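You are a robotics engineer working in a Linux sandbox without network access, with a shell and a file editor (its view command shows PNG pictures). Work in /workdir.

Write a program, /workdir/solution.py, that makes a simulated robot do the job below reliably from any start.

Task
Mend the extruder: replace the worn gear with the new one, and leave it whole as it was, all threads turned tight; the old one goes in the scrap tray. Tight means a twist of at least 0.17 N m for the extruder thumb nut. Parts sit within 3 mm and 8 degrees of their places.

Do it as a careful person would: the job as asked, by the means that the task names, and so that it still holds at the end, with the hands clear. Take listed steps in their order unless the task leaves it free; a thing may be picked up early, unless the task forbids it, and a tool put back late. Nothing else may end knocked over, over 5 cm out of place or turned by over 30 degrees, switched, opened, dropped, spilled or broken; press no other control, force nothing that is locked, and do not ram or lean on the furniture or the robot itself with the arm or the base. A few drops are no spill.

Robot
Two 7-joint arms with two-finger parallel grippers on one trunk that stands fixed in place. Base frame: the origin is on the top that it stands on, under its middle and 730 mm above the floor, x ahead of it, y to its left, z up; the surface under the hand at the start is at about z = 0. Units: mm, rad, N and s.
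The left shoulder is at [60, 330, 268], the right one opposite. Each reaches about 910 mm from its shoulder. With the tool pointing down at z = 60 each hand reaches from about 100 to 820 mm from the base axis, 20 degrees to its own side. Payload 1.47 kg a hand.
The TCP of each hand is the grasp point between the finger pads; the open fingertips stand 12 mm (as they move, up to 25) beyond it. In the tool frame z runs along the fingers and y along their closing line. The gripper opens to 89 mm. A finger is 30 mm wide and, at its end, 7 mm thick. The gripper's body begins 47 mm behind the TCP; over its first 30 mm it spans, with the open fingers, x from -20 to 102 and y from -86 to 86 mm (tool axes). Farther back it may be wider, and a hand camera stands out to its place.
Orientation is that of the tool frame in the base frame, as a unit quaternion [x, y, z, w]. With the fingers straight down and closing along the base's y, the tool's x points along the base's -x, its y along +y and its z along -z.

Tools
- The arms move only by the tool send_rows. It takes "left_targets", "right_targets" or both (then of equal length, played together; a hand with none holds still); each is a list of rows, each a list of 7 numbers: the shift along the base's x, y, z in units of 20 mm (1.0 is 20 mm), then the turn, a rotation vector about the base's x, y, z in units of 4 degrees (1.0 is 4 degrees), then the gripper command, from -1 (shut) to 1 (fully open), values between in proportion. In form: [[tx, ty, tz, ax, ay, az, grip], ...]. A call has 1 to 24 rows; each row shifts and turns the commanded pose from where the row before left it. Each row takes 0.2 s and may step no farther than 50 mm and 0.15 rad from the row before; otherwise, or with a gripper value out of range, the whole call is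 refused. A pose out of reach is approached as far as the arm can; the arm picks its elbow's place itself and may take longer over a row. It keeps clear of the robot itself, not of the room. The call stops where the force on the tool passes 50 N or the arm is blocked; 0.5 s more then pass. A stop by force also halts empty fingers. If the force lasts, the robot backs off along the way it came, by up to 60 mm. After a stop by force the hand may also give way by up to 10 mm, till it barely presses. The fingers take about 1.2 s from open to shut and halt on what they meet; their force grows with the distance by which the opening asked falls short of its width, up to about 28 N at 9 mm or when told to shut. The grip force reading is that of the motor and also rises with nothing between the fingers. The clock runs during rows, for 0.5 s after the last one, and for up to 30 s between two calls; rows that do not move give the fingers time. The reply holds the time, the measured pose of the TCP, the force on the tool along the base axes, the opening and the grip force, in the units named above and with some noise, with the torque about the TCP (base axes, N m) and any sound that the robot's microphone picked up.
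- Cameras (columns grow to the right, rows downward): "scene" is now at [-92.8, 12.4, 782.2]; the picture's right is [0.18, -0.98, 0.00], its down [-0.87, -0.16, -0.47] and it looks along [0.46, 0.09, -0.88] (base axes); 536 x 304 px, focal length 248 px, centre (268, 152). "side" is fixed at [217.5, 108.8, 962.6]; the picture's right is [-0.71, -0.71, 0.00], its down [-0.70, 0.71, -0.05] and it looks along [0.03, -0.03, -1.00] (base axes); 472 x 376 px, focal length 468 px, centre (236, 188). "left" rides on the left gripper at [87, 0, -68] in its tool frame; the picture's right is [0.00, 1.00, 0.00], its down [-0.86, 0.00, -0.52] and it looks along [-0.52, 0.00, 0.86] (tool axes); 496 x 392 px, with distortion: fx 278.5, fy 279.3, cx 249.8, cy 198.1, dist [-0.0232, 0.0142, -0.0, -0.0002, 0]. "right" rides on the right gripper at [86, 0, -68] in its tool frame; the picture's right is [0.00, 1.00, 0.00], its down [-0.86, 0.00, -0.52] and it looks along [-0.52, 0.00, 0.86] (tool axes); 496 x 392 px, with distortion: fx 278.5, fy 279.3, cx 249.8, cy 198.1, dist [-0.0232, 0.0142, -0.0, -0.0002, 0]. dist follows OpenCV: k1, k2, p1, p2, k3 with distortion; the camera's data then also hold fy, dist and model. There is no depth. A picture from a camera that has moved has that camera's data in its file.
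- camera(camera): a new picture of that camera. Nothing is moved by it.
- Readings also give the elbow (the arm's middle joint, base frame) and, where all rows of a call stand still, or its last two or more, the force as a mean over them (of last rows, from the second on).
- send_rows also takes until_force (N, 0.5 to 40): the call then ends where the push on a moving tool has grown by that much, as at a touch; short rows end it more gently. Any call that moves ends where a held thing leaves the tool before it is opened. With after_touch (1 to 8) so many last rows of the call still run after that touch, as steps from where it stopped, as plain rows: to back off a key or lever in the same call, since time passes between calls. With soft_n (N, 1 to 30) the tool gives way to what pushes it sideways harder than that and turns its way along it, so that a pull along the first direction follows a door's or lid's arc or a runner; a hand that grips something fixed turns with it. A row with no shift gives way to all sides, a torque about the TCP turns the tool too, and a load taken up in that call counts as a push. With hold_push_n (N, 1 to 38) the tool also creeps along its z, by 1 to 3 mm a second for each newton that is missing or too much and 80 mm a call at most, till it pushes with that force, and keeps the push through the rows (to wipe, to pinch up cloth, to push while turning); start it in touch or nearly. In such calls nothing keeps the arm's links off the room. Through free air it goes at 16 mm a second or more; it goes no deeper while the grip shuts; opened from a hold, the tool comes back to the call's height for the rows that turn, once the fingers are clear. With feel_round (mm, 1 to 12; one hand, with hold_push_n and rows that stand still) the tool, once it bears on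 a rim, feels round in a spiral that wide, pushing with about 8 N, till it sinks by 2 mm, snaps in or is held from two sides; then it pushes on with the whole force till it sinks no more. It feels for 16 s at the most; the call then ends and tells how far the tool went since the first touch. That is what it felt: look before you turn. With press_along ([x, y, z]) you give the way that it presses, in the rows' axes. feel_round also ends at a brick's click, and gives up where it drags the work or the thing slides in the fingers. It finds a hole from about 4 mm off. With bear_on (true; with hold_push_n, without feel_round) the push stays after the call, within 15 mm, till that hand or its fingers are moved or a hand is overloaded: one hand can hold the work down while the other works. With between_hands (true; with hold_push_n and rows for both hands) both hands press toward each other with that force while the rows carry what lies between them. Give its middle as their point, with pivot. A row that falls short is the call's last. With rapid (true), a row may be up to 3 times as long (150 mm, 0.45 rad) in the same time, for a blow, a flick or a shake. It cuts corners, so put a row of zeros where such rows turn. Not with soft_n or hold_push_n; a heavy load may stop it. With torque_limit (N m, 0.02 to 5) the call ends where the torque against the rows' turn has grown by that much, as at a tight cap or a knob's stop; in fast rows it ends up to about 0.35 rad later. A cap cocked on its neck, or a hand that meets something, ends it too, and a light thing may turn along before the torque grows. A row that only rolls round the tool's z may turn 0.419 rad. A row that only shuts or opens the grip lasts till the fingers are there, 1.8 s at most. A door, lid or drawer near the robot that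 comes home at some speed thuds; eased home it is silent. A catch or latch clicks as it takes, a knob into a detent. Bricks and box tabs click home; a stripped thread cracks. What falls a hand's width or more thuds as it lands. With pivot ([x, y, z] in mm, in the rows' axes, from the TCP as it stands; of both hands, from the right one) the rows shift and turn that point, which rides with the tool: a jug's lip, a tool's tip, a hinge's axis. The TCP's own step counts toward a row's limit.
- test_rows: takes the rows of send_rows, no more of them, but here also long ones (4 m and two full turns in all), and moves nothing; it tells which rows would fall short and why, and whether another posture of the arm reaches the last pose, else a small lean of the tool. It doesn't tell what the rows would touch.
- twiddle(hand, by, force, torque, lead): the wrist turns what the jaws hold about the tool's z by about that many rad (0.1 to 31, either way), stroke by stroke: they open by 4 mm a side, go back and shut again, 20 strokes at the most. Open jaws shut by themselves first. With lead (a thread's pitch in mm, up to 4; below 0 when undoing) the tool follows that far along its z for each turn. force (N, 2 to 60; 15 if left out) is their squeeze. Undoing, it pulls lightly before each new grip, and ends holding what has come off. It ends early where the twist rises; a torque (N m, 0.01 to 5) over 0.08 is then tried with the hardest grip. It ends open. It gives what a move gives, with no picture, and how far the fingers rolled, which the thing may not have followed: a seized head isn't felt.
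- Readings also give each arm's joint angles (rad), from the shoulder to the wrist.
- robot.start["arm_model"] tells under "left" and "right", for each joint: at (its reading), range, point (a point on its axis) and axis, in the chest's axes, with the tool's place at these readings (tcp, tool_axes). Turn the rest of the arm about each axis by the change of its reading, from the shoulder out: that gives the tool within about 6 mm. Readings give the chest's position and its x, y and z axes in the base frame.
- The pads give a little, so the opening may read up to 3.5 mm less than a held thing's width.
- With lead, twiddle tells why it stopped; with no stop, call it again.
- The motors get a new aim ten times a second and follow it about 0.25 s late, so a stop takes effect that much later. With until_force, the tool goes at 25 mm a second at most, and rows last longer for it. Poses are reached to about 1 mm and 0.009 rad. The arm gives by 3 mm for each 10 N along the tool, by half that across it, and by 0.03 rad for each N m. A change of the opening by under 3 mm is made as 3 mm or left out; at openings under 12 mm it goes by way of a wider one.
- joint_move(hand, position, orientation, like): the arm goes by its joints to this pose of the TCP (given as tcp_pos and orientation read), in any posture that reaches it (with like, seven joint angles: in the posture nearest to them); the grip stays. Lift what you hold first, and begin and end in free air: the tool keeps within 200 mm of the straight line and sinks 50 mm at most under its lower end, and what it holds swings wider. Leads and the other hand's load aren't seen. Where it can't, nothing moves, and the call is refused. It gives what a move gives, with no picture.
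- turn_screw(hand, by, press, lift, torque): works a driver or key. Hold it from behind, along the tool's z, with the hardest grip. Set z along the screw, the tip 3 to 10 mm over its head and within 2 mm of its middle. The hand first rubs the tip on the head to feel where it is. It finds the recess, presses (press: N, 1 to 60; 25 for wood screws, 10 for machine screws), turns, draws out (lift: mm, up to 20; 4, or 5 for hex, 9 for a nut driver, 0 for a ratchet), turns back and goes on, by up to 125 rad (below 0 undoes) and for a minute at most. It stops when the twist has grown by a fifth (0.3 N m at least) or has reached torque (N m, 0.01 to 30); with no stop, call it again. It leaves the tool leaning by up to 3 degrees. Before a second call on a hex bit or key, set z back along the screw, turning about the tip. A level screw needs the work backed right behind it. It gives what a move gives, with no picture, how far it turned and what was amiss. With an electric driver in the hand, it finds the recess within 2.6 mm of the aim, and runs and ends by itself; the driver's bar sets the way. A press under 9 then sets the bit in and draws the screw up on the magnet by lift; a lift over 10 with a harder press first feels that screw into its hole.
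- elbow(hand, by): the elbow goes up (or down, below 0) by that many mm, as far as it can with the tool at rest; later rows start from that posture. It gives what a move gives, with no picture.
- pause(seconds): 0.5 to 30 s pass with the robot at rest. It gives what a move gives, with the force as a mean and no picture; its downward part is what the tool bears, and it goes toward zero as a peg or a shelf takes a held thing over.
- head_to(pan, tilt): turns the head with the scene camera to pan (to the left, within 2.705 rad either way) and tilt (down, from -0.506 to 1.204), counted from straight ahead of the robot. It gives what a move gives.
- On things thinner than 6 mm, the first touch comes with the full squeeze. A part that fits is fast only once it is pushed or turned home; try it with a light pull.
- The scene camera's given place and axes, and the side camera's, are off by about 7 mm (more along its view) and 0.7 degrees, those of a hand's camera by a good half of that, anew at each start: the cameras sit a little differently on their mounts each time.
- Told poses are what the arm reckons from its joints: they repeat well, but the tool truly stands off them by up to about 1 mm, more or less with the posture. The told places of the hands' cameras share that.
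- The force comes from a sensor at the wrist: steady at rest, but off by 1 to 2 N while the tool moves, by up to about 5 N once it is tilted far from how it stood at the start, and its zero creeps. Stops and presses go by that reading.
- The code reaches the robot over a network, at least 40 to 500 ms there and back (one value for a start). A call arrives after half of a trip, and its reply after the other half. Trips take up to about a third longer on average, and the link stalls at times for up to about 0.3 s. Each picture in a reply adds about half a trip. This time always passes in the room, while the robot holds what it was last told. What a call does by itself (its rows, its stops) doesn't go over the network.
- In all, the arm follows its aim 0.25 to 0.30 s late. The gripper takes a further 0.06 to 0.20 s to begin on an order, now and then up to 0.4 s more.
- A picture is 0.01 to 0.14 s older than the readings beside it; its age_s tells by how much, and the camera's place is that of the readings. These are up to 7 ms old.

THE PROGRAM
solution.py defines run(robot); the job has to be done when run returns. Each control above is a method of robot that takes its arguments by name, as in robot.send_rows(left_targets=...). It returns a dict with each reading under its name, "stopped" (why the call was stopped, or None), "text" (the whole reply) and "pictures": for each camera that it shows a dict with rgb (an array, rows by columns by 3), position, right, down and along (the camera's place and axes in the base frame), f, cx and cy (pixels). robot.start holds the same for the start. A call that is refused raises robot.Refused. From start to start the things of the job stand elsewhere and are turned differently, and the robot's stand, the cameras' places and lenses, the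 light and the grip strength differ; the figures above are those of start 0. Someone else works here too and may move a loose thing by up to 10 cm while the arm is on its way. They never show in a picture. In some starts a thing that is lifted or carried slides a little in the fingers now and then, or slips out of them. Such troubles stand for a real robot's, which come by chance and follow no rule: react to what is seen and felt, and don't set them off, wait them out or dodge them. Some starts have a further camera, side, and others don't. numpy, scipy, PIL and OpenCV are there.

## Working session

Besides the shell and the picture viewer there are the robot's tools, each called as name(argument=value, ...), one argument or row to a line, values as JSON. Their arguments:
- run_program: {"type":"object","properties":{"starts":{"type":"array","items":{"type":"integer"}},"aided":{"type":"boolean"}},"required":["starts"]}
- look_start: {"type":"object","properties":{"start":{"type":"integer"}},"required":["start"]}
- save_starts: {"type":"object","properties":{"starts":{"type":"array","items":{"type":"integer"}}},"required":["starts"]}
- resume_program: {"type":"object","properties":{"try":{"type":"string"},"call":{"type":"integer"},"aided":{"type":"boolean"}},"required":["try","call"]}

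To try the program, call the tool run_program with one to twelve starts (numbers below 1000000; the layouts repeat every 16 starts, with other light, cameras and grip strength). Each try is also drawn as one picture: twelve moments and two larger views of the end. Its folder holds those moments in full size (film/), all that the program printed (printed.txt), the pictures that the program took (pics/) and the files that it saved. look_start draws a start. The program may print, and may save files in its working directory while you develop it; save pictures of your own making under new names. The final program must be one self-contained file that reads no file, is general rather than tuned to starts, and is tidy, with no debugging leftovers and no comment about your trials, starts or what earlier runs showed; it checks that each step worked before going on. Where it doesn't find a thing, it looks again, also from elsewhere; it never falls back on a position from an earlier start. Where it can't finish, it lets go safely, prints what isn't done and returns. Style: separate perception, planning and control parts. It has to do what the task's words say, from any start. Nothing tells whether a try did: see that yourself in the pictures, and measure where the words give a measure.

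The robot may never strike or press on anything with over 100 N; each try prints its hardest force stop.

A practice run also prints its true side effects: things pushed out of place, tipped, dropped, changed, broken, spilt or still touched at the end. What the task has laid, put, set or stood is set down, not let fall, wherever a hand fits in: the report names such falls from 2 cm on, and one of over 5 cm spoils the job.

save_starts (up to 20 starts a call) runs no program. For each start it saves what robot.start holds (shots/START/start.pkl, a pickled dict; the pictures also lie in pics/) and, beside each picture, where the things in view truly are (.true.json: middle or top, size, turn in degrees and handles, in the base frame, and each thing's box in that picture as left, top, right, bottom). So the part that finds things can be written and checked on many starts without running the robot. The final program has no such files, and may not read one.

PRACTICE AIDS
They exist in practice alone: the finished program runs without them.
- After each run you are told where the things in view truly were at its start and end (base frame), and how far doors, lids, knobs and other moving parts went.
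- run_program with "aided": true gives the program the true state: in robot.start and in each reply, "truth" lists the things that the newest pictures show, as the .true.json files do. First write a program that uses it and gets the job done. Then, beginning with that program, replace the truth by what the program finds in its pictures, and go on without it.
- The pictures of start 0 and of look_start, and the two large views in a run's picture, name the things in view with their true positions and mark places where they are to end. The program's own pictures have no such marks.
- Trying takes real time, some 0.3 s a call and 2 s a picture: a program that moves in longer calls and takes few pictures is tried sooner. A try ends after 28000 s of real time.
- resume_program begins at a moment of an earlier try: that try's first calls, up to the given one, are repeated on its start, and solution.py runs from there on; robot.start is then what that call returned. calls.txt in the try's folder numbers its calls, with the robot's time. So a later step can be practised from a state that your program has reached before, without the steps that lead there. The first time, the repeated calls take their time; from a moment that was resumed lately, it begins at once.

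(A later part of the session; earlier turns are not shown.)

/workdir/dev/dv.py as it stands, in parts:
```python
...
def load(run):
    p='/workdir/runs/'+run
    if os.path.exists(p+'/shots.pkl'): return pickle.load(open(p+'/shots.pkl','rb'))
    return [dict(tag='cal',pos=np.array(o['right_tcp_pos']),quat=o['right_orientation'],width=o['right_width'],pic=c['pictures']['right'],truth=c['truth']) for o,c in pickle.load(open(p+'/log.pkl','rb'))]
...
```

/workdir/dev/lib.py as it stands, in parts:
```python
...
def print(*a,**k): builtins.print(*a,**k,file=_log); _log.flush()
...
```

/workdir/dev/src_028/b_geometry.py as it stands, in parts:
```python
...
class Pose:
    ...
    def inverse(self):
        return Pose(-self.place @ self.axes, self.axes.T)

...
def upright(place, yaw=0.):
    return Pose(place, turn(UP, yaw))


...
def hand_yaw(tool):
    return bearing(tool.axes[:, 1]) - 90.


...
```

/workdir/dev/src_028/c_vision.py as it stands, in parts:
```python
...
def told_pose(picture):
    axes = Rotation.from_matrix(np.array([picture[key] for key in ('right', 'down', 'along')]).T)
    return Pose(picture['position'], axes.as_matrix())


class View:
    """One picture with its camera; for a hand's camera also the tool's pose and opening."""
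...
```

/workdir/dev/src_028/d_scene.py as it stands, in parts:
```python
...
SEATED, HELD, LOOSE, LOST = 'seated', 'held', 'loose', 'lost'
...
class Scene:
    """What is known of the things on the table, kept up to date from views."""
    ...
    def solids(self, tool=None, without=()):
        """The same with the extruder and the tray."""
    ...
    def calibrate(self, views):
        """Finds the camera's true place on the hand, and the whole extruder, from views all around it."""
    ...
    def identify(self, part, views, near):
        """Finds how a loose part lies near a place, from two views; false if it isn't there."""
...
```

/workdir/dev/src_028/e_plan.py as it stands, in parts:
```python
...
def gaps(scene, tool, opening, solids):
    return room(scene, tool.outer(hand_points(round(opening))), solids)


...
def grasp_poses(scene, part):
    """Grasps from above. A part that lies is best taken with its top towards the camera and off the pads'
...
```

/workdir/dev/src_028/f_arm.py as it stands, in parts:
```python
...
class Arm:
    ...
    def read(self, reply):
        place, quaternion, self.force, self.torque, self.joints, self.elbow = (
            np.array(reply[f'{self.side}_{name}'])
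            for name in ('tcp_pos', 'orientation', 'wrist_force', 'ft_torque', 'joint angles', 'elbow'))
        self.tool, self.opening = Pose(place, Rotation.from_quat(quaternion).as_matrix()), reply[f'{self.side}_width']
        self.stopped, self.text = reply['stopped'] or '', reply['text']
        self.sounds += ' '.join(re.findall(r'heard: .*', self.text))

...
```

```bash
cd /workdir; cat src/g_scout.py src/d_scene.py
```

```text
# ======================================================================================
# Control: looking for things with the working hand's camera
# ======================================================================================

WORK_AREA = (GRID[..., 0] > 70.) & within((60., -330.), 710.) & (outwards(GRID) < FARTHEST + 40.)


class Scout:
    """Takes the camera to where it sees a thing, and enters what it finds in the scene."""

    def __init__(self, robot, scene, hand):
        self.robot, self.scene, self.hand = robot, scene, hand
        self.to_tool = told_pose(robot.start['pictures'][hand.side]).inner(hand.tool.place)

    def look(self):
        """The camera's place is reckoned from the TCP, so that all its errors turn with the hand."""
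        hand = self.hand
        picture = self.robot.camera(camera=hand.side)['pictures'][hand.side]
        place = hand.tool.place - told_pose(picture).axes @ self.to_tool
        return View({**picture, 'position': place}, hand.tool, hand.opening, self.scene.correction)

    def views_of(self, point, height, count):
        """Yields views of a point from different sides, as far as the arm gets there."""
        used = []
        for _ in range(count):
            options = viewing_poses(self.scene, point, height, self.hand.opening, used)
            try:
                used.append(self.hand.travel(self.scene, options))
            except NoWay:
                return
            yield self.look()

    def outlooks(self, near, first):
        """Yields wide views: those at hand, of a likely place, from the head, and at last of all the table."""
        yield from first
        if near is not None:
            yield from self.views_of(near * [1., 1., 0.], 260., 2)
        yield View(self.robot.camera(camera='scene')['pictures']['scene'])
        for point in ((320., -100.), (340., 220.), (180., 40.)):
            yield from self.views_of(np.array([*point, 0.]), ABOVE_ALL, 2)
        yield View(self.robot.camera(camera='scene')['pictures']['scene'])

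    def search(self, name, spot, examine, near=None, first=(), doubt=lambda place: 0.):
        """Examines the places that spot finds in one wide view after another, in a growing circle."""
        def distance(place):
            return apart(place, (0., 0.) if near is None else near) + doubt(place)

        tried = []
        for count, view in enumerate(self.outlooks(near, first)):
            radius = np.inf if near is None else 200. + 50. * max(count - len(first) - 1, 0)
            for place in sorted((patch.place for patch in spot(view)), key=distance):
                if distance(place) < radius and all(apart(place, other) > 25. for other in tried):
                    tried.append(place)
                    if examine(place):
                        return
        raise Setback(f'the {name} is nowhere to be seen')

    def find_extruder(self, near=None, first=()):
        def examine(place):
            return any(self.scene.find_extruder(view, place) for view in self.views_of(place, ABOVE_ALL, 2))

        self.search('extruder', lambda view: scan(view, 'blue', BASE.top, 130., 100., WORK_AREA), examine, near, first)

    def spot_tray(self, near, height=250.):
        return any(self.scene.find_tray(view, near) for view in self.views_of(near, height, 2))

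    def find_tray(self, near=None, first=()):
        def spot(view):
            solids = self.scene.solids(view.tool, [TRAY])
            return scan(view, 'red', 24., TRAY.length, TRAY.width, WORK_AREA, solids)

        self.search('scrap tray', spot, self.spot_tray, near, first)

    def find_part(self, part, first=()):
        """Finds a lost part, starting where it was last; the new gear is first sought near the tray."""
        scene = self.scene
        near = (scene.tray if part.pose is None else part.pose).place
        self.hand.move(overhead(self.hand.aim), stride=20.)
        self.hand.grip(89.)
        if part.pose is not None and apart(near, scene.extruder.place) < 80. and self.seen_seated(part):
            return
        allowed = WORK_AREA & (scene.ground.to_clutter > -20.)
        self.search(part.name, lambda view: scene.sightings(part, view, allowed), partial(self.examine, part),
                    near, first, partial(scene.doubt, part))

    def examine(self, part, place):
        """Looks at a place from several sides until two views agree on how the part lies there."""
        showing = []
        for count, view in enumerate(self.views_of(place, CARRY, 4)):
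            if self.scene.sightings(part, view, within(place, 60.)):
                if any(self.scene.identify(part, [other, view], place) for other in showing):
                    return True
                showing.append(view)
            if count and len(showing) in (0, 3):
                break
        return False

    def seen_seated(self, part):
        """Looks from here and from two sides whether a part is on its seat, and notes how high it stands."""
        for view in chain([self.look()], self.views_of(self.scene.extruder.outer(part.seat.place), CARRY, 2)):
            rise = self.scene.rise_of(part, view) if self.scene.track_extruder(view) else None
            if rise is not None:
                part.state, part.rise = SEATED, rise
                return True
        return False

    def watch_extruder(self):
        """Makes sure from here that the extruder is still where it was, and returns the view."""
        view = self.look()
        if not self.scene.track_extruder(view):
            self.find_extruder(self.scene.extruder.place)
            raise Setback('the extruder was not where it had been')
        return view

    def visit_tray(self):
        """Goes over the tray, wherever it is by now."""
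        if not self.spot_tray(self.scene.tray.place, 170.):
            self.find_tray(self.scene.tray.place)

    def watch_tray(self):
        if not self.scene.track_tray(self.look(), self.scene.tray):
            raise Setback('the scrap tray was not where it had been')

    def seen_in_tray(self, part):
        scene = self.scene
        self.visit_tray()
        views = chain([self.look()], self.views_of(scene.tray.place, 220., 2))
        return any(scene.track_tray(view, scene.tray) and scene.lies_in_tray(part, view) for view in views)

    def watch(self, part):
        if part.state == SEATED:
            self.watch_extruder()
        elif not self.scene.track_loose(part, self.look()):
            part.state = LOST
            part.misses.append(part.pose.place)
            raise Setback(f'the {part.name} was not where it had been')

    def survey(self):
        """Finds the extruder, calibrates the camera on it, maps the table, and finds the tray and the new gear."""
        scene = self.scene
        overview = View(self.robot.start['pictures']['scene'])
        self.find_extruder(first=[overview])
        wide = list(self.views_of(scene.extruder.place, ABOVE_ALL, 3))
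        for view in wide:
            scene.ground.add(view, scene.solids())
        close = list(self.views_of(scene.extruder.place + 70. * UP, 165., 4))
        if len(close) < 3 or not scene.calibrate(close):
            raise Setback('the close views of the extruder do not agree')
        for view in wide:
            view.camera = view.told @ scene.correction
        self.find_tray(first=[*wide, overview])
        wide.insert(0, self.look())
        scene.ground = Ground()
        for view in wide:
            scene.ground.add(view, scene.solids())
        self.find_part(scene.new, [*wide, overview])
# ======================================================================================
# Perception: what is where
# ======================================================================================

BOARD_TOP = 9.


def disc(radius):
    size = 2 * int(radius / CELL) + 1
    return cv2.getStructuringElement(cv2.MORPH_ELLIPSE, (size, size))


def opened(mask, radius):
    return cv2.morphologyEx(mask.astype(np.uint8), cv2.MORPH_OPEN, disc(radius)) > 0


def closed(mask, radius):
    return cv2.morphologyEx(mask.astype(np.uint8), cv2.MORPH_CLOSE, disc(radius)) > 0


def patches(mask, least_area):
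    _, labels, stats, _ = cv2.connectedComponentsWithStats(mask.astype(np.uint8))
    return mask & (stats[labels, cv2.CC_STAT_AREA] * CELL ** 2 >= least_area)


def signed_distance(mask):
    """For each cell, how far it lies outside the mask."""
    outside, inside = (cv2.distanceTransform(m.astype(np.uint8), cv2.DIST_L2, 5) for m in (~mask, mask))
    return np.minimum(outside, 200.) * CELL - np.minimum(inside, 200.) * CELL


class Ground:
    """A map of the table top: bare, covered by a wooden board, or cluttered by something else."""

    def __init__(self):
        self.seen, self.bare, self.wood = (np.zeros(GRID.shape[:2], bool) for _ in range(3))
        self.measure()

    def add(self, view, solids):
        high, low = view.image.max(-1), view.image.min(-1)
        r, g, b = np.moveaxis(view.image, -1, 0)
        light = np.log(high + 30.)
        rough = np.abs(cv2.GaussianBlur(light, (0, 0), 1.) - cv2.GaussianBlur(light, (0, 0), 2.5))
        hue = (g - b) / np.maximum(r - b, 1.)
        warm = r - b > np.interp(r, (190., 235.), (0.15, 0.06)) * (r + 15.)
        brown = warm & (r - b < 0.5 * r) & (hue > 0.3) & (hue < 0.9) & (r > 90.)
        grey = (high - low < 0.16 * (high + 15.)) & (high > 60.) & (rough < 0.022) & ~brown
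        bare, seen = view.plan(grey.astype(np.uint8), 0., solids)
        wood, wood_seen = view.plan(brown.astype(np.uint8), BOARD_TOP, solids)
        near = np.linalg.norm((GRID - view.camera.place)[..., :2], axis=-1) < 1.5 * view.camera.place[2]
        self.seen |= seen & near
        self.bare |= patches(opened((bare > 0) & seen & near, 12.), 9000.)
        self.wood |= patches(opened((wood > 0) & wood_seen & near, 6.), 1500.)
        self.measure()

    def measure(self):
        self.to_wood = signed_distance(closed(self.wood, 16.))
        self.to_clutter = signed_distance(patches(opened(self.seen & ~closed(self.bare | self.wood, 20.), 10.), 4000.))
        self.to_covered = signed_distance(~self.bare | self.wood)

    @staticmethod
    def at(plane, points):
        cells = np.round((np.asarray(points)[..., :2] - GRID[0, 0, :2]) / CELL).astype(int)
        return plane[cells[..., 0].clip(0, plane.shape[0] - 1), cells[..., 1].clip(0, plane.shape[1] - 1)]


SEATED, HELD, LOOSE, LOST = 'seated', 'held', 'loose', 'lost'
FLIP = Pose(axes=turn((1., 0., 0.), 180.))


@dataclass(eq=False)
class Part:
    """A part of the extruder, and where it is now."""
    name: str
    shape: Shape
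    seat: Pose           # its place on the extruder
    tips: float          # height of the fingertips over its middle in a grasp
    rest: float = 0.     # how far over its seat it comes to rest before it is fastened
    state: str = SEATED
    rise: float = 0.     # seated: how far over its seat it stands
    pose: Pose = None    # held: in the tool's frame; loose: in the base frame; lost: where it was last
    outline: Pose = None  # held: how the camera saw it in the tool's frame just after the grasp
    misses: list = field(default_factory=list)  # places where a close look didn't find it


class Scene:
    """What is known of the things on the table, kept up to date from views."""

    def __init__(self):
        self.extruder = self.tray = None
        self.correction = Pose()
        self.ground, self.strays = Ground(), []
        self.spinner = Part('spinner', SPINNER, Pose((0., 0., 97.5)), -4.8, 1.5)
        self.nuts = [Part(f'thumb nut {i + 1}', NUT, Pose((x, 0., 94.5)), -2.3, THREAD) for i, x in enumerate(STUDS)]
        self.cover = Part('cover', COVER, Pose((0., 0., 84.)), -2.2)
        self.worn = Part('worn gear', WORN_GEAR, Pose((0., 0., 68.)), 1.)
        self.new = Part('new gear', NEW_GEAR, Pose((0., 0., 68.)), 1., state=LOST)
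        self.parts = [self.spinner, *self.nuts, self.cover, self.worn, self.new]

    def pose_of(self, part, tool=None):
        """In the base frame; None if that isn't known."""
        if part.state == SEATED and self.extruder is not None:
            return self.extruder @ part.seat.raised(part.rise)
        if part.state == HELD and tool is not None:
            return tool @ part.pose
        return part.pose if part.state == LOOSE else None

    def bodies(self, tool=None, without=()):
        """The parts whose place is known, as (piece, pose); what is held only if the tool is given."""
        placed = [(part.shape.body, self.pose_of(part, tool)) for part in self.parts if part not in without]
        return [(body, pose) for body, pose in placed if pose is not None]

    def solids(self, tool=None, without=()):
        """The same with the extruder and the tray."""
        found = self.bodies(tool, without)
        if self.tray is not None and TRAY not in without:
            found += mounted(TRAY_WALLS, self.tray)
        if self.extruder is not None and EXTRUDER not in without:
            found += mounted([FOOT, *EXTRUDER[1:]], self.extruder)
        return found

    def fit_extruder(self, view, guess, reaches):
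        seated = [part for part in self.parts if part.state == SEATED]
        others = [(part.shape.body, guess @ part.seat.raised(part.rise)) for part in seated]
        others += self.solids(view.tool, [EXTRUDER, *seated])
        return fit([view], mounted(EXTRUDER), guess, (8., 8., 0., 0., 0., 5.), reaches, others)

    def track_extruder(self, view):
        """Follows small shifts of the extruder; false if it isn't about where it was."""
        found = self.fit_extruder(view, self.extruder, (6., 3., 2.))
        if found.good and found.count >= 40:
            self.extruder = found.pose
        return found.good and found.count >= 40

    def find_extruder(self, view, near):
        """Looks for the blue base, and tells its ends apart by the black lever."""
        for patch in scan(view, 'blue', BASE.top, 130., 100., within(near, 70.)):
            guess = patch.at_height(0. if self.extruder is None else self.extruder.place[2])
            found = self.fit_extruder(view, lever_first([view], guess), (10., 6., 4., 2.))
            if found.count >= 40 and found.support >= 0.5:
                self.extruder = found.pose
                return True
        return False

    def calibrate(self, views):
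        """Finds the camera's true place on the hand, and the whole extruder, from views all around it."""
        rough = fit(views, mounted([BASE]), self.extruder, (10., 10., 0., 0., 0., 4.), (30., 20., 12., 6.),
                    self.solids(without=[EXTRUDER]) + mounted(EXTRUDER[1:], self.extruder), (6., 6., 6., 0., 0., 0.))
        model = mounted(EXTRUDER)
        for part in (self.spinner, *self.nuts, self.cover):
            model += mounted(part.shape.pieces[:2 if part.shape is NUT else 1], part.seat)
        found = fit(views, model, lever_first(views, rough.pose), (8., 8., 0.5, 0.2, 0.2, 4.),
                    (12., 8., 5., 3., 2., 2.), camera_freedom=(4., 4., 6., 0.5, 0.5, 0.5))
        if found.support >= 0.7:
            self.extruder, self.correction = found.pose, found.correction
        return found.support >= 0.7

    def track_tray(self, view, guess):
        """Fits the tray near the guess; false if it isn't about there."""
        level = upright(guess.place, guess.yaw).at_height(BOARD_TOP + TRAY.height / 2)
        found = fit([view], mounted(TRAY.pieces), level, (6., 6., 2., 3., 3., 5.), (10., 6., 4., 3., 3.),
                    self.solids(view.tool, [TRAY]))
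        if found.count >= 40 and found.support >= 0.45:
            self.tray = upright(found.pose.place, found.pose.yaw)
        return found.count >= 40 and found.support >= 0.45

    def find_tray(self, view, near):
        found = scan(view, 'red', 24., TRAY.length, TRAY.width, within(near, 70.), self.solids(view.tool, [TRAY]))
        return any(self.track_tray(view, patch) for patch in found)

    def lies_in_tray(self, part, view):
        """Looks for something dark within the tray's red rim, and takes it for the part."""
        dark = (view.score('red') < 0.25) & (view.image.max(-1) < 130.)
        plan, seen = view.plan(dark.astype(np.uint8), self.tray.place[2] + TRAY.height / 2)
        inside = (np.abs(self.tray.inner(GRID)[..., :2]) < [47., 37.]).all(-1)
        blob = opened((plan > 0) & seen & inside, 6.)
        if blob.any():
            part.state, part.pose = LOOSE, upright(GRID[blob].mean(0)).at_height(self.tray.place[2] + 3.)
        return blob.any()

    def fit_part(self, part, views, guess, freedom, reaches=(6., 3., 2.)):
        """Fits a part near the guess, trying other turns of its lobes if the first doesn't suit."""
        nearby = self.solids(views[0].tool, [part])
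        others = [(piece, pose) for piece, pose in nearby if not passes_through(piece, pose, guess)]
        pieces = [piece for piece in part.shape.pieces if len(others) == len(nearby) or isinstance(piece, Prism)]
        lobed, best = 0. < part.shape.period < 180., None
        for spin in np.arange(3 if lobed else 1) * part.shape.period / 3:
            found = fit(views, mounted(pieces), guess.spun(spin),
                        (*freedom[:5], 8. if lobed else freedom[5] * bool(part.shape.period)), reaches, others)
            best = found if best is None or found.merit > best.merit + 2. else best
            if best.support > 0.9:
                break
        return best

    def fit_level(self, part, view, guess):
        """Fits a part that can only have shifted sideways and turned about the vertical."""
        steep = np.abs(guess.axes[2])
        return self.fit_part(part, [view], guess, (*(4. * (steep < 0.7)), *(4. * (steep >= 0.7))))

    def track_loose(self, part, view):
        """Follows small shifts of a loose part; false if it isn't about where it was.

        Where it was missed before and then found again, less of its contour needs to show.
        """
        found = self.fit_level(part, view, part.pose)
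        found_again = any(apart(found.pose.place, place) < 3. for place in part.misses)
        there = found.count >= 12 and found.support >= (0.5 if found_again else 0.7)
        if there:
            part.pose = teeth_down(part, [view], found.pose)
        return there

    def fit_held(self, part, view):
        """Finds how a part sits between the fingers that have just shut on it."""
        level = self.fit_level(part, view, view.tool @ part.pose)
        if level.good:
            part.pose = view.tool.inverse() @ level.pose
            part.outline = self.held_outline(part, view, part.pose)
        return level.good and part.outline is not None

    def held_outline(self, part, view, guess):
        found = self.fit_part(part, [view], view.tool @ guess, (3., 3., 3., 6., 6., 3.))
        return view.tool.inverse() @ found.pose if found.good else None

    def track_held(self, part, view):
        """Follows a held part's turns about its own axis; false if it has slid in the fingers since the grasp.

        The camera tells distance worst, so a change along its line of sight counts half.
        """
        now = self.held_outline(part, view, part.outline)
        if now is None:
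            return False
        change = part.outline.inverse() @ now
        sight = unit((view.tool @ part.outline).inner(view.camera.place))
        part.pose, part.outline = part.pose.spun(change.yaw), part.outline.spun(change.yaw)
        return np.linalg.norm(change.place - 0.5 * (change.place @ sight) * sight) < 1.4 and change.tilt < 4.

    def sightings(self, part, view, allowed, z=12.):
        """Patches of the part's colour that no other known thing accounts for."""
        others = self.bodies(view.tool, [part])
        if part.shape.colour in ('dark', 'brass'):
            others += mounted(EXTRUDER[2:7], self.extruder)
        return scan(view, part.shape.colour, z, part.shape.length, part.shape.width, allowed, others, 4)

    def note_strays(self, view, place, radius):
        """Notes where coloured parts show near a place though they were left elsewhere; true if any does."""
        known, near = self.solids(view.tool) + self.strays, within(place, radius)
        shapes = {part.shape for part in self.parts if part.state == LOOSE} & {SPINNER, NUT, NEW_GEAR}
        found = [(shape.body, patch) for shape in shapes
                 for patch in scan(view, shape.colour, 12., shape.length, shape.width, near, known)]
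        self.strays += found
        return bool(found)

    def doubt(self, part, place):
        """How much farther off a sighting counts for lying by clutter, or where the part was missed before."""
        misses = sum(apart(place, other) < 30. for other in part.misses)
        return min(5. * max(50. - self.ground.at(self.ground.to_clutter, place), 0.) + 150. * misses, 440.)

    def identify(self, part, views, near):
        """Finds how a loose part lies near a place, from two views; false if it isn't there."""
        fits, heights = [], np.arange(3., 105. if apart(near, self.extruder.place) < 90. else 40., 1.5)
        twins = [views[1].project(patch.place) for patch in self.sightings(part, views[1], within(near, 80.))]
        for patch in self.sightings(part, views[0], within(near, 60.))[:2] if twins else ():
            pixel = views[0].project(patch.place)
            pair = min(((views[0].on_level(pixel, z), views[1].on_level(twin, z))
                        for twin in twins for z in heights), key=lambda pair: apart(*pair))
            if apart(*pair) < 12.:
                level = upright((pair[0] + pair[1]) / 2, patch.yaw)
                fits += [self.fit_part(part, views, level @ Pose(axes=axes), (4., 4., 4., *freedom), (8., 5., 3., 2.))
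                         for axes, freedom in resting_ways(part.shape)]
        if not fits:
            return False
        best = max(fits, key=lambda found: found.merit)
        if best.support < 0.8:
            leaning = self.fit_part(part, views, best.pose, (4., 4., 4., 15., 15., 15.), (8., 6., 4., 3., 2.))
            best = leaning if leaning.support > best.support + 0.1 else best
        if best.good:
            part.state, part.pose = LOOSE, settled(part, as_before(part, teeth_down(part, views, best.pose)))
        return best.good

    def rise_of(self, part, view):
        """How far the part stands over its seat; None if the view doesn't show it there."""
        seat = self.extruder @ part.seat
        fits = [self.fit_part(part, [view], seat.raised(rise), (0.3, 0.3, 3., 0., 0., 3.)) for rise in {0., part.rest}]
        best = max(fits, key=lambda found: found.merit)
        return seat.inner(best.pose.place)[2] if best.count >= 12 and best.support >= 0.45 else None


def within(place, radius):
    return np.linalg.norm(GRID[..., :2] - np.asarray(place)[:2], axis=-1) < radius


def lever_first(views, extruder):
    """The extruder's pose, turned end for end if that is where the black lever shows."""
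    ways = [extruder, extruder.spun(180.)]
    knobs = np.array([[way.outer(LEVER_KNOB) for way in ways]])
    return ways[sum(view.sample(view.score('dark'), view.project(knobs))[0] for view in views).argmax()]


def teeth_down(part, views, pose):
    """The pose, with a gear's z pointing away from its teeth."""
    return pose @ FLIP if part.shape is NEW_GEAR and teeth_side(views, pose) > 0 else pose


def as_before(part, pose):
    """Of the poses that look like this one, that which is turned most as the part was last."""
    if part.pose is None or not part.shape.period:
        return pose
    return min((pose.spun(spin) for spin in np.arange(0., 360., part.shape.period)), key=part.pose.differs)


def lowest(part, pose):
    return pose.outer(part.shape.body.corners)[:, 2].min()


def settled(part, pose):
    """The pose, resting on the table, a board or the tray's floor if it is about at the height of one."""
    drops = np.array([0., BOARD_TOP, BOARD_TOP + TRAY.height / 2 + TRAY_FLOOR]) - lowest(part, pose)
    drop = min(drops, key=abs)
    return pose.raised(drop) if abs(drop) < 4. else pose


def passes_through(piece, pose, part_pose):
    """Whether a piece is a stud or the shaft that a part sits on."""
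    return piece.top == SHAFT_TOP and piece.distance(pose.inner(part_pose.place)) < 2.


def resting_ways(shape):
    """The ways in which a part can lie on a level top, each with its freedom to turn."""
    ways = [(np.eye(3), (0., 0., 8.))]
    if shape in (NUT, SPINNER):
        ways.append((FLIP.axes, (0., 0., 8.)))
    if shape is not COVER:
        yaws = np.arange(0., 360. if shape in (NUT, SPINNER) else 180., 45.)
        ways += [(turn(UP, yaw) @ turn((0., 1., 0.), 90.), (20., 0., 0.)) for yaw in yaws]
    return ways
```

```bash
cd /workdir; cat dev/t_140.py; tail -60 runs/028_start140/calls.txt | cut -c1-200; ls runs/028_start140/pics | tail -12
```

```text
exec(open('/workdir/dev/dv.py').read())
import json
RUN='runs/027_start140'
def pic(n):
    p=json.load(open(f'{RUN}/pics/{n:03d}_right.json')); p['rgb']=cv2.imread(f'{RUN}/pics/{n:03d}_right.png')[...,::-1].copy(); return p
M=told_pose(dict(position=[86,0,-68],right=[0,1,0],down=[-0.857,0,-0.515],along=[-0.515,0,0.857]))
def V(n,w=89.,c=None):
    p=pic(n); return View(p,told_pose(p)@M.inverse(),w,c)
sc=Scene(); sc.extruder=upright((279,127,0),-90); print(sc.calibrate([V(n) for n in (20,24,27,31)]),sc.extruder.place,sc.correction.place)
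for p in sc.parts: p.state=LOST
sc.new.state,sc.new.pose=LOOSE,upright((203,1,10))
C=sc.correction
def F(r): return '%.2f/%d %s t%.0f b%.0f'%(r.support,r.count,r.pose.place.round(1),r.pose.tilt,bearing(r.pose.axes[:,2]))
if __name__=='__main__':
  for pair in ((337,340),(362,365),(474,477)):
    vs=[V(n,89.,C) for n in pair]; sc.worn.state=LOST
    print(pair,sc.identify(sc.worn,vs,np.array([200,20,12.])),sc.worn.pose.place,sc.worn.pose.tilt, F(sc.fit_part(sc.worn,vs,sc.worn.pose,(0.,)*6)))
    ims=[]
    for n in (345,370,451,481,483):
        v=V(n,30.,C); r=sc.fit_level(sc.worn,v,sc.worn.pose); print('  ',n,F(r))
        e=trace(v,mounted(WORN_GEAR.pieces),r.pose,2.,sc.solids(None,[sc.worn])); c=v.project(r.pose.place).astype(int)
        ims.append(draw(v,e,r.pose,sc=5,crop=(c[0]-35,c[1]-35,c[0]+35,c[1]+35),tag=str(n)))
    if pair[0]==337: keep=ims
  sheet(keep+ims,5)
293 400.7 s camera
294 402.1 s send_rows
295 402.4 s test_rows
296 404.0 s send_rows
297 404.2 s camera
298 406.1 s send_rows
299 406.2 s camera
300 407.7 s send_rows
301 409.7 s send_rows
302 410.8 s send_rows
303 412.1 s send_rows
304 412.2 s camera
305 415.3 s send_rows
306 415.5 s test_rows
307 417.1 s send_rows
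308 418.4 s send_rows
309 420.3 s send_rows
310 420.4 s camera
311 420.9 s test_rows
312 421.9 s send_rows
313 422.1 s camera
314 422.5 s test_rows
315 424.9 s send_rows
316 425.1 s camera
317 425.6 s test_rows
318 427.3 s send_rows
319 427.4 s camera
320 428.3 s test_rows
321 429.8 s send_rows
322 429.9 s camera
323 430.7 s test_rows
324 433.0 s send_rows
325 433.1 s camera
326 436.3 s send_rows
327 436.5 s test_rows
328 437.4 s send_rows
329 437.5 s test_rows
330 438.4 s send_rows
331 438.6 s test_rows
332 439.5 s send_rows
333 439.6 s test_rows
334 440.5 s send_rows
335 440.7 s test_rows
336 441.6 s send_rows
337 441.8 s test_rows
338 442.6 s send_rows
339 442.8 s test_rows
340 443.7 s send_rows
341 443.9 s test_rows
342 444.8 s send_rows
343 444.9 s test_rows
344 445.8 s send_rows
345 446.0 s test_rows
346 446.9 s send_rows
347 447.1 s test_rows
348 448.0 s send_rows
349 448.1 s test_rows
350 449.0 s send_rows
351 449.2 s test_rows
352 450.5 s send_rows
351_right.json
351_right.png
354_right.json
354_right.png
357_right.json
357_right.png
360_right.json
360_right.png
364_right.json
364_right.png
367_right.json
367_right.png
```

```bash
cd /workdir; cat dev/mock.py; cat dev/wrap.py; cat dev/probe.py; cat build.sh
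```

```text
import sys,os,pickle,builtins
os.makedirs('/tmp/mock',exist_ok=True); os.chdir('/tmp/mock')
exec(compile(open('/workdir/solution.py').read(),'solution.py','exec'))
OPT=dict(a.split('=') for a in sys.argv[1:]); ST=pickle.load(open('/workdir/shots/0/start.pkl','rb'))
COL=dict(green=(40,150,60),orange=(230,110,25),white=(235,235,235),brass=(190,150,50),dark=(45,42,40),red=(150,22,18),blue=(25,70,150))
class Refused(Exception): pass
class Mock:
    Refused=Refused
    def __init__(s):
        s.sc=Scene(); c=s.sc; c.extruder=upright(eval(OPT.get('ext','(279,127,0)')),float(OPT.get('psi',-90))); c.tray=upright((402,-144,20),-90)
        c.new.state,c.new.pose=LOOSE,upright((335,-52,19))
        if 'lying' in OPT: c.new.pose=Pose((335,-2.5,9),turn(UP,90)@turn((0,1,0),90))
        s.t={h:Pose(ST[h+'_tcp_pos'],Rotation.from_quat(ST[h+'_orientation']).as_matrix()) for h in('left','right')}
        s.w=dict(left=89.,right=89.); s.q={h:ST[h+'_joint angles'][-1] for h in s.t}; s.held=None; s.time=0; s.F=np.zeros(3); s.T=0; s.stuck=float(OPT.get('pull',9)); s.fast=True; s.lifts=0
        p=ST['pictures']['right']; s.mount=s.t['right'].inverse()@Pose(p['position'],np.array([p[k] for k in('right','down','along')]).T)
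        s.start=dict(ST); s.start['pictures']=dict(scene=s.camera('scene')['pictures']['scene'],right=p)
    def camera(s,camera):
        p=dict(ST['pictures'][camera]); c=s.sc; tool=s.t['right']
        if 'stray' in OPT and s.held is c.nuts[0] and apart(tool.place,c.extruder.place)>90: c.new.pose=upright([*(tool.place[:2]+[5,-22]),10]); OPT.pop('stray'); builtins.print('moved gear',c.new.pose.place)
        if camera=='right':
            m=tool@s.mount; p.update(position=m.place,right=m.axes[:,0],down=m.axes[:,1],along=m.axes[:,2])
        v=View(p); H,W=p['rgb'].shape[:2]; im=np.full((H*2,W*2,3),150,np.uint8); faces=[]
        def add(pc,pose,col,layer):
            o=pc.outline; n=len(o); lo,hi=pose.outer(np.c_[o,np.full(n,pc.bottom)]),pose.outer(np.c_[o,np.full(n,pc.top)])
            if v.camera.inner(np.r_[lo,hi])[:,2].min()>8: faces.append((layer,-np.linalg.norm(pose.outer(pc.middle)-v.camera.place),lo,hi,col))
        add(Prism(rectangle(170,220),0,9),upright((318,-123,0)),(205,175,135),0); add(TRAY.body,c.tray,COL['red'],1); add(FOOT,c.extruder,(15,45,100),2); add(BASE,c.extruder,COL['blue'],3)
        for i,pc in enumerate(EXTRUDER[1:]): add(pc,c.extruder,COL.get(pc.colour,(170,170,175) if i>5 else (25,25,25)),5 if i==0 else 4 if i<3 else 6)
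        for q in c.parts:
            pose=c.pose_of(q,tool); L=7 if q in(c.new,c.worn) else 8 if q is c.cover else 9; L+=5*(q.state==HELD)
            for pc in q.shape.pieces:
                if isinstance(pc,Prism): add(pc,pose,COL[pc.colour],L)
                elif (pose.inner(v.camera.place)[2]-pc.z)*pc.side>0: add(pc.ring,pose,(10,10,10),L+.5)
        if camera=='right':
            for pc in finger_pieces(round(s.w['right'])): add(pc,tool,(50,50,52),20)
        for _,_,lo,hi,col in sorted(faces,key=lambda f:f[:2]):
            a,b=[np.int32((v.project(x)*2+.5).clip(-9e3,9e3)*16) for x in(lo,hi)]
            for poly in [a,b]+[np.array([a[i-1],a[i],b[i],b[i-1]]) for i in range(len(a))]: cv2.fillPoly(im,[poly],col,cv2.LINE_8,4)
        p['rgb']=cv2.resize(im,(W,H),interpolation=cv2.INTER_AREA); return dict(pictures={camera:p},text='')
    def test_rows(s,**k): return dict(text='every row is in reach')
    def floor(s,p): return 13 if abs(s.sc.tray.inner(p)[:2]).max()<40 else 9 if abs(p[0]-318)<85 and abs(p[1]+123)<110 else 0
    def release(s,drop=False):
        q,c=s.held,s.sc; s.held=None
        if q.state!=HELD: return
        p=s.t['right']@q.pose; q.state=LOOSE
        if not drop and apart(p.place,c.extruder.outer(q.seat.place))<3: q.state,q.rise=SEATED,q.rest; return
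        if drop: p=Pose(p.place+[25,-70,0],turn(UP,33)@turn((0,1,0),float(OPT.get('fall',0))))
        p=upright(p.place,p.yaw) if p.tilt<40 else p if p.tilt>170 else Pose(p.place,turn(UP,bearing(p.axes[:,2]))@turn((0,1,0),90))
        q.pose=p.raised(s.floor(p.place)-lowest(q,p))
    def send_rows(s,left_targets=None,right_targets=None,**k):
        h='left' if left_targets else 'right'; stop=None; text=''; c=s.sc; assert len(left_targets or right_targets)<=24
        for r in left_targets or right_targets:
            r=np.array(r); d,a=r[:3]*20,r[3:6]*4; old=s.t[h]; s.time+=.2; ask=(r[6]+1)*44.5
            assert np.linalg.norm(d)<=50 and (np.linalg.norm(a)<=8.59 or np.linalg.norm(a)<=24 and np.linalg.norm(d)<.2 and np.linalg.norm(np.cross(a,old.axes[:,2]))<.02),r
            t=s.t[h]=Pose(old.place+d,Rotation.from_rotvec(a,degrees=True).as_matrix()@old.axes); sh=[60,330 if h=='left' else -330,0]
            s.q[h]+=np.radians(a[2]-wrap(bearing(t.place-sh)-bearing(old.place-sh)))*(1 if h=='left' else -1); assert abs(s.q[h])<3.06
            if h=='left':
                s.w[h]=ask
                if 'until_force' in k and t.outer(hand_points(0))[:,2].min()<12: stop='touch'; break
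                continue
            if ask>5 and s.held: s.release()
            if ask<5 and s.w[h]>5 and not s.held:
                for q in c.parts:
                    l=t.inner(c.pose_of(q).place)
                    if abs(l[0])<15 and abs(l[1])<7 and 12<l[2]<30: s.held=q; s.rel=t.inverse()@c.pose_of(q)
                if s.held and s.held.state==LOOSE: s.held.state,s.held.pose=HELD,s.rel
            q=s.held; s.w[h]=q.shape.width if q else ask; s.F[2]=s.T=0
            if not q: continue
            p=t@s.rel; seat=c.extruder@q.seat; up=p.place[2]-seat.place[2]
            if q.state==SEATED:
                if q.shape is NUT:
                    q.rise=min(q.rise+a[2]/360,6); s.T=max(-q.rise*360*.065,0)
                    if s.T>k.get('torque_limit',9): q.rise=-.002; stop='the torque grew'; break
                need=99 if q.shape is NUT and q.rise<6 else s.stuck*s.fast if q is c.spinner else 0
                s.F[2]=-3.3*(up-q.rise)
                if -s.F[2]>need+.1: q.state,q.pose=HELD,s.rel; s.F[2]=0; s.fast&=q is not c.spinner
                elif s.F[2]>k.get('until_force',99):
                    if q is c.spinner and s.F[2]>22: q.rise=0; s.fast=True; text='heard: snap\n'
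                    s.t[h]=t.raised(q.rise-up); s.F[2]=0; stop='touch'; break
            else:
                if str(int(old.place[2]<140<=t.place[2])*(s.lifts+1)) in OPT.get('drop','').split(','): s.lifts+=1; s.release(True); s.w[h]=0; stop='the held thing left the tool'; break
                s.lifts+=old.place[2]<140<=t.place[2]
                on=apart(p.place,seat.place)<2.5 and d[2]<0; gap=up-q.rest if on else lowest(q,p)-s.floor(p.place)
                if gap<0 and d[2]<0:
                    assert 'until_force' in k; s.t[h]=t.raised(-gap); stop='touch'
                    if on: q.state,q.rise=SEATED,q.rest
                    break
        o=dict(stopped=stop,time=s.time,text=text+("the commanded pose now lies on the row's line, as far along as the tool got" if stop=='touch' else '')); s.time+=.7
        for h,t in s.t.items(): o.update({h+'_tcp_pos':t.place.round(1),h+'_orientation':Rotation.from_matrix(t.axes).as_quat(),h+'_width':s.w[h],h+'_wrist_force':s.F.copy() if h=='right' else np.array([0,0,8*max(12-t.outer(hand_points(0))[:,2].min(),0)]),h+'_ft_torque':[0,0,s.T],h+'_joint angles':[0]*6+[s.q[h]],h+'_elbow':[60,330 if h=='left' else -330,560]})
        return o
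m=Mock(); run(m); builtins.print([(p.name,p.state,round(p.rise,2)) for p in m.sc.parts],m.time)
# ---- dev only ----
import builtins as _b, pickle as _pk, traceback as _tb, time as _time
np.set_printoptions(suppress=True, precision=1, linewidth=220)
_f = open('log.txt', 'w'); _S = []; _G = dict(t=0., n=0, truth=None, depth=0, call=0)
def _log(*a):
    _b.print('%4d %6.1f' % (_G['call'], _G['t']), *[' '.join(str(x).split()) for x in a], file=_f); _f.flush()
def print(*a): _log('##', *a); _b.print('%.0f' % _G['t'], *a) if not str(a[0]).startswith('Done') else None
def _P(p): return 'None' if p is None else '%s y%.1f t%.1f' % (p.place, p.yaw, p.tilt)
def _true(name, near):
    name = name.replace(' 1', '').replace(' 2', '')
    T = [t for t in _G['truth'] or [] if name in t['name']]
    if not T: return ''
    t = min(T, key=lambda t: apart(t['centre'], near))
    return 'TRUE %s y%.0f t%s' % (np.array(t['centre']), t['yaw'], t['tilt'])
class _Robot:
    def __init__(s, r): s.r = r; s.start = r.start; s.Refused = r.Refused
    def __getattr__(s, name):
        def call(**kw):
            _G['call'] += 1
            try: o = getattr(s.r, name)(**kw)
            except s.Refused as e: _log('REFUSED', name, e); raise
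            _G['t'] = o.get('time', _G['t'])
            if o.get('truth') is not None: _G['truth'] = o['truth']
            skip = ('time', 'left_', 'right_', 'chest', 'head pan', 'left joints', 'right joints', 'truth')
            extra = ' | '.join(l for l in o['text'].split('\n') if not l.startswith(skip))
            extra = extra.replace("the commanded pose now lies on the row's line, as far along as the tool got", '').replace('the force on the tool changed by as much as was asked', 'touch').replace(' (right hand)', '')[:300]
            if name == 'send_rows':
                h = 'left' if 'left_targets' in kw else 'right'; R = np.array(kw[h + '_targets'])
                tool = Pose(o[h + '_tcp_pos'], Rotation.from_quat(o[h + '_orientation']).as_matrix())
                _log('  >', h[0], len(R), R[:, :3].sum(0) * 20, 'r%.0f' % (R[:, 5].sum() * 4), {k[:5]: v for k, v in kw.items() if 'targets' not in k} or '', '=', tool.place, 'y%.0f l%.1f' % (hand_yaw(tool), 180 - tool.tilt),
                     'q%.0f' % np.degrees(o[h + '_joint angles'][-1]), 'F', np.array(o[h + '_wrist_force']), 'T%.2f' % o[h + '_ft_torque'][2], 'w%.1f' % o[h + '_width'], extra)
                if h == 'left': _log('  R', np.array(o['right_tcp_pos']), np.array(o['right_wrist_force']))
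            elif name in ('elbow', 'joint_move'): _log('  !', name, kw['hand'], np.degrees(o[kw['hand'] + '_joint angles']).round(), extra)
            elif name == 'test_rows':
                if 'short' in extra: _log('  ?', extra[:170])
            elif name == 'camera':
                pic = dict(o['pictures'][kw['camera']]); pic['rgb'] = cv2.imencode('.png', pic['rgb'])[1]
                _S.append(dict(call=_G['call'], pic=pic, truth=o.get('truth'), cam=kw['camera']))
            return o
        return call
def _hook(cls, name, after=None, before=None):
    old = getattr(cls, name)
    def new(self, *a, **k):
        if before: before(self, *a, **k)
        r = old(self, *a, **k)
        if after: after(self, r, *a, **k)
        return r
    setattr(cls, name, new)
def _state(sc):
    D = lambda p: None if p is None else (p.place, p.axes)
    return dict(extruder=D(sc.extruder), tray=D(sc.tray), correction=D(sc.correction), parts=[(p.state, p.rise, D(p.pose), D(p.outline)) for p in sc.parts])
def _looked(s, v):
    _S[-1].update(tool=(v.tool.place, v.tool.axes), width=s.hand.opening, state=_state(s.scene)); _log('  look', len(_S) - 1)
_hook(Scout, 'look', _looked)
_oldfit = fit
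def fit(*a, **k):
    r = _oldfit(*a, **k); _G['fit'] = r; return r
_F = lambda r: '%.2f/%d' % (r.support, r.count)
def _ext(s, r, *a): _log('  ext', r, _F(_G['fit']) if 'fit' in _G else '', _P(s.extruder), _true('motor', (0, 0)))
for _n in ('track_extruder', 'find_extruder'): _hook(Scene, _n, _ext)
_hook(Scene, 'calibrate', lambda s, r, *a: (_ext(s, r), _log('  CAL', s.correction.place, Rotation.from_matrix(s.correction.axes).as_rotvec(degrees=True))))
_hook(Scene, 'lies_in_tray', lambda s, r, p, v: _log('  in tray', r, _P(p.pose), _true(p.name, s.tray.place)))
_hook(Scene, 'track_tray', lambda s, r, *a: _log('  tray', r, _F(_G['fit']), _P(s.tray), _true('scrap tray', (0, 0))))
_hook(Scene, 'fit_part', lambda s, r, *a, **k: _G.update(part=r))
_hook(Scene, 'track_loose', lambda s, r, p, v: _log('  loose', p.name, r, _F(_G['part']), _P(p.pose), _true(p.name, p.pose.place)))
_hook(Scene, 'identify', lambda s, r, p, v, near: _log('  identify', p.name, near, r, _P(p.pose), _true(p.name, near)))
_hook(Scene, 'fit_level', lambda s, r, p, v, g: p.state == HELD and _log('  level', p.name, _F(r), _P(FLIP @ v.tool.inverse() @ r.pose)))
_hook(Scene, 'held_outline', lambda s, r, p, v, g: _log('  outline', p.name, _F(_G['part']), _P(r and FLIP @ r), 'change', r and _P(g.inverse() @ r), _true(p.name, v.tool.place)))
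_hook(Scene, 'rise_of', lambda s, r, p, v: _log('  rise', p.name, r and round(r, 1), _F(_G['part']), _true(p.name, s.extruder.outer(p.seat.place))))
_hook(Scene, 'sightings', lambda s, r, p, *a: _log('  sightings', p.name, [q.place[:2].astype(int).tolist() for q in r]))
for _n in ('grasp', 'set_down', 'offer', 'unscrew', 'screw_on', 'snap_on', 'draw_off', 'tighten'):
    _hook(Fitter, _n, before=lambda s, p, *a, _n=_n: _log('*', _n, p.name, p.state, 'rise %.2f' % p.rise, _true(p.name, s.hand.tool.place)))
_hook(Fitter, 'hold_down', before=lambda s: _log('* hold_down'))
_hook(Fitter, 'lower', lambda s, r, *a: _log('  height %.1f' % r, 'off', (s.hand.tool.place - a[0].place)[:2]))
_hook(Arm, 'roll_limits', lambda s, r: _log('  limits', np.array(r)))
_hook(Arm, 'travel', lambda s, r, sc, opts, *a: _log('  travel', s.side[0], r.place, 'y%.0f l%.0f' % (hand_yaw(r), 180 - r.tilt), 'cost %.0f' % [c for c, p in opts if p is r][0], '+%.0f' % strain(r, s.opening, s.shoulder, s.least_span), 'of', len(opts), 'q', np.degrees(s.joints[:3]).round(), 'sw %.0f' % ((s.elbow - s.shoulder) @ heading(bearing(s.tool.place - s.shoulder) + 90.))))
_hook(Fitter, '__init__', lambda s, r, *a: _G.update(fitter=s))
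_run = run
def run(robot):
    t0 = _time.process_time()
    try: _run(_Robot(robot))
    except BaseException: _log(_tb.format_exc()[-1500:]); _b.print(_tb.format_exc()[-900:])
    finally:
        g = _G['fitter'].scene.ground
        _pk.dump(dict(shots=_S, ground=[np.packbits(m) for m in (g.seen, g.bare, g.wood)]), open('views.pkl', 'wb'))
        _b.print('cpu %.0f calls %d pics %d' % (_time.process_time() - t0, _G['call'], len(_S)))
# ---- dev only ----
np.set_printoptions(suppress=True, precision=1, linewidth=220)
def run(robot):
    s = robot.start
    print(' | '.join(l for l in s['text'].split('\n') if not l.startswith(('left', 'chest', 'head')))[:900])
    m = s['arm_model']['right']; chest = np.array(s['chest position'])
    P = [np.array(p) + chest for p in m['point']]; A = [np.array(a) for a in m['axis']]
    dq = np.array(s['right_joint angles']) - np.array(m['at'])
    for i in range(7):
        R = Rotation.from_rotvec(dq[i] * A[i]).as_matrix()
        for j in range(i + 1, 7): P[j] = P[i] + R @ (P[j] - P[i]); A[j] = R @ A[j]
    for p, a in zip(P, A): print(p, a.round(2).tolist())
    robot.head_to(pan=-0.2, tilt=1.05)
    for cam in ('scene', 'side', 'left'):
        try: robot.camera(camera=cam)
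        except Exception as e: print(cam, e)
#!/bin/bash
# usage: build.sh [extra dev files]   (no args: clean program)
cd /workdir
python3 - "$@" <<'P'
import glob,sys
parts=[open(f).read().rstrip('\n') for f in sorted(glob.glob('src/[a-z]_*.py'))+sys.argv[1:]]
s='\n\n\n'.join(parts)+'\n'
compile(s,'solution.py','exec'); open('solution.py','w').write(s); print(s.count('\n'),'lines')
P
```

```bash
cd /workdir; cat dev/dv.py | head -40; ls runs/028_start140/pics | grep png | tail -12 | tr '\n' ' '
cat > dev/t_140b.py <<'E'
exec(open('/workdir/dev/dv.py').read())
import json
RUN='runs/028_start140'
def pic(n):
    p=json.load(open(f'{RUN}/pics/{n:03d}_right.json')); p['rgb']=cv2.imread(f'{RUN}/pics/{n:03d}_right.png')[...,::-1].copy(); return p
M=told_pose(dict(position=[86,0,-68],right=[0,1,0],down=[-0.857,0,-0.515],along=[-0.515,0,0.857]))
def V(n,w=89.,c=None):
    p=pic(n); return View(p,told_pose(p)@M.inverse(),w,c)
sc=Scene(); sc.extruder=upright((279,127,0),-90); print(sc.calibrate([V(n) for n in (20,24,27,31)]),sc.extruder.place,sc.extruder.yaw,sc.correction.place)
for p in sc.parts: p.state=LOST
sc.new.state=SEATED
C=sc.correction
vs=[V(n,89.,C) for n in (364,367)]
print(sc.identify(sc.cover,vs,np.array([204,84,12.])),sc.cover.pose.place,sc.cover.pose.yaw,sc.cover.pose.tilt)
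for c,p in grasp_poses(sc,sc.cover): print(c,p.place.round(1),round(hand_yaw(p)),np.round(gaps(sc,p,46.,sc.solids(without=[sc.cover])),1))
E
python3 dev/t_140b.py
```

```text
import pickle,glob,sys,os,time
src=''.join(open(f).read()+'\n\n' for f in sorted(glob.glob('/workdir/src/[a-z]_*.py')))
exec(compile(src,'solution','exec'))
np.set_printoptions(suppress=True,precision=2,linewidth=200)
def load(run):
    p='/workdir/runs/'+run
    if os.path.exists(p+'/shots.pkl'): return pickle.load(open(p+'/shots.pkl','rb'))
    return [dict(tag='cal',pos=np.array(o['right_tcp_pos']),quat=o['right_orientation'],width=o['right_width'],pic=c['pictures']['right'],truth=c['truth']) for o,c in pickle.load(open(p+'/log.pkl','rb'))]
def view(s,corr=None):
    if s.get('pos') is None: return View(s['pic'])
    return View(s['pic'],Pose(s['pos'],Rotation.from_quat(s['quat']).as_matrix()),s['width'],corr)
def truth(s,name):
    return [t for t in s['truth'] if name in t['name']]
def draw(v,edges=None,pose=None,sc=3,crop=None,tag='',fingers=False,pts=None):
    im=np.uint8(v.image.clip(0,255))[...,::-1]; im=cv2.resize(im,None,fx=sc,fy=sc,interpolation=cv2.INTER_CUBIC)
    P=lambda q:tuple(int(round(x)) for x in (np.array(q)+0.5)*sc-0.5)
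    if edges is not None:
        px=v.project(pose.outer(edges.points)); m=edges.misses(pose)
        for q,f,d in zip(px,edges.found,m):
            cv2.circle(im,P(q),1,(0,255,0) if abs(d)<1.2 else (255,0,255),-1)
            if d==d and abs(d)>=1.2: cv2.line(im,P(q),P(f),(0,255,255),1)
    if pts is not None:
        for q in v.project(pts): cv2.circle(im,P(q),1,(0,255,255),-1)
    if fingers:
        for pc in finger_pieces(v.opening):
            for z in (pc.bottom,pc.top):
                q=v.project(v.tool.outer(np.c_[pc.outline,np.full(len(pc.outline),z)])); cv2.polylines(im,[np.array([P(a) for a in q.clip(-999,999)])],True,(0,255,255),1)
    im=cv2.rotate(im,cv2.ROTATE_180)
    if crop: x0,y0,x1,y1=[int(c*sc) for c in crop]; im=im[y0:y1,x0:x1].copy()
    cv2.putText(im,tag,(4,im.shape[0]-6),0,0.5,(0,0,255),1); return im
def sheet(ims,cols,name='/workdir/m.png'):
    ims=list(ims)
    while len(ims)%cols: ims.append(np.zeros_like(ims[0]))
    cv2.imwrite(name,np.vstack([np.hstack(ims[i:i+cols]) for i in range(0,len(ims),cols)]))
325_right.png 327_right.png 333_right.png 337_right.png 339_right.png 345_right.png 351_right.png 354_right.png 357_right.png 360_right.png 364_right.png 367_right.png True [277.28 126.79  -0.01] -89.48810762822379 [-2.13  2.94  4.71]
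True [203.32  83.95   4.  ] 88.5465335356251 0.0
0.0 [203.3  83.9  26.5] 89 [-4.4 -4.4]
25.0 [203.2  79.9  26.5] 89 [-4.4 -4.4]
25.0 [203.4  87.9  26.5] 89 [-4.4 -4.4]
50.0 [203.1  75.9  26.5] 89 [-4.4 -4.4]
50.0 [203.5  91.9  26.5] 89 [-4.4 -4.4]
0.0 [203.3  83.9  26.5] -91 [-4.4 -4.4]
25.0 [203.4  87.9  26.5] -91 [-4.4 -4.4]
25.0 [203.2  79.9  26.5] -91 [-4.4 -4.4]
50.0 [203.5  91.9  26.5] -91 [-4.4 -4.4]
50.0 [203.1  75.9  26.5] -91 [-4.4 -4.4]
```

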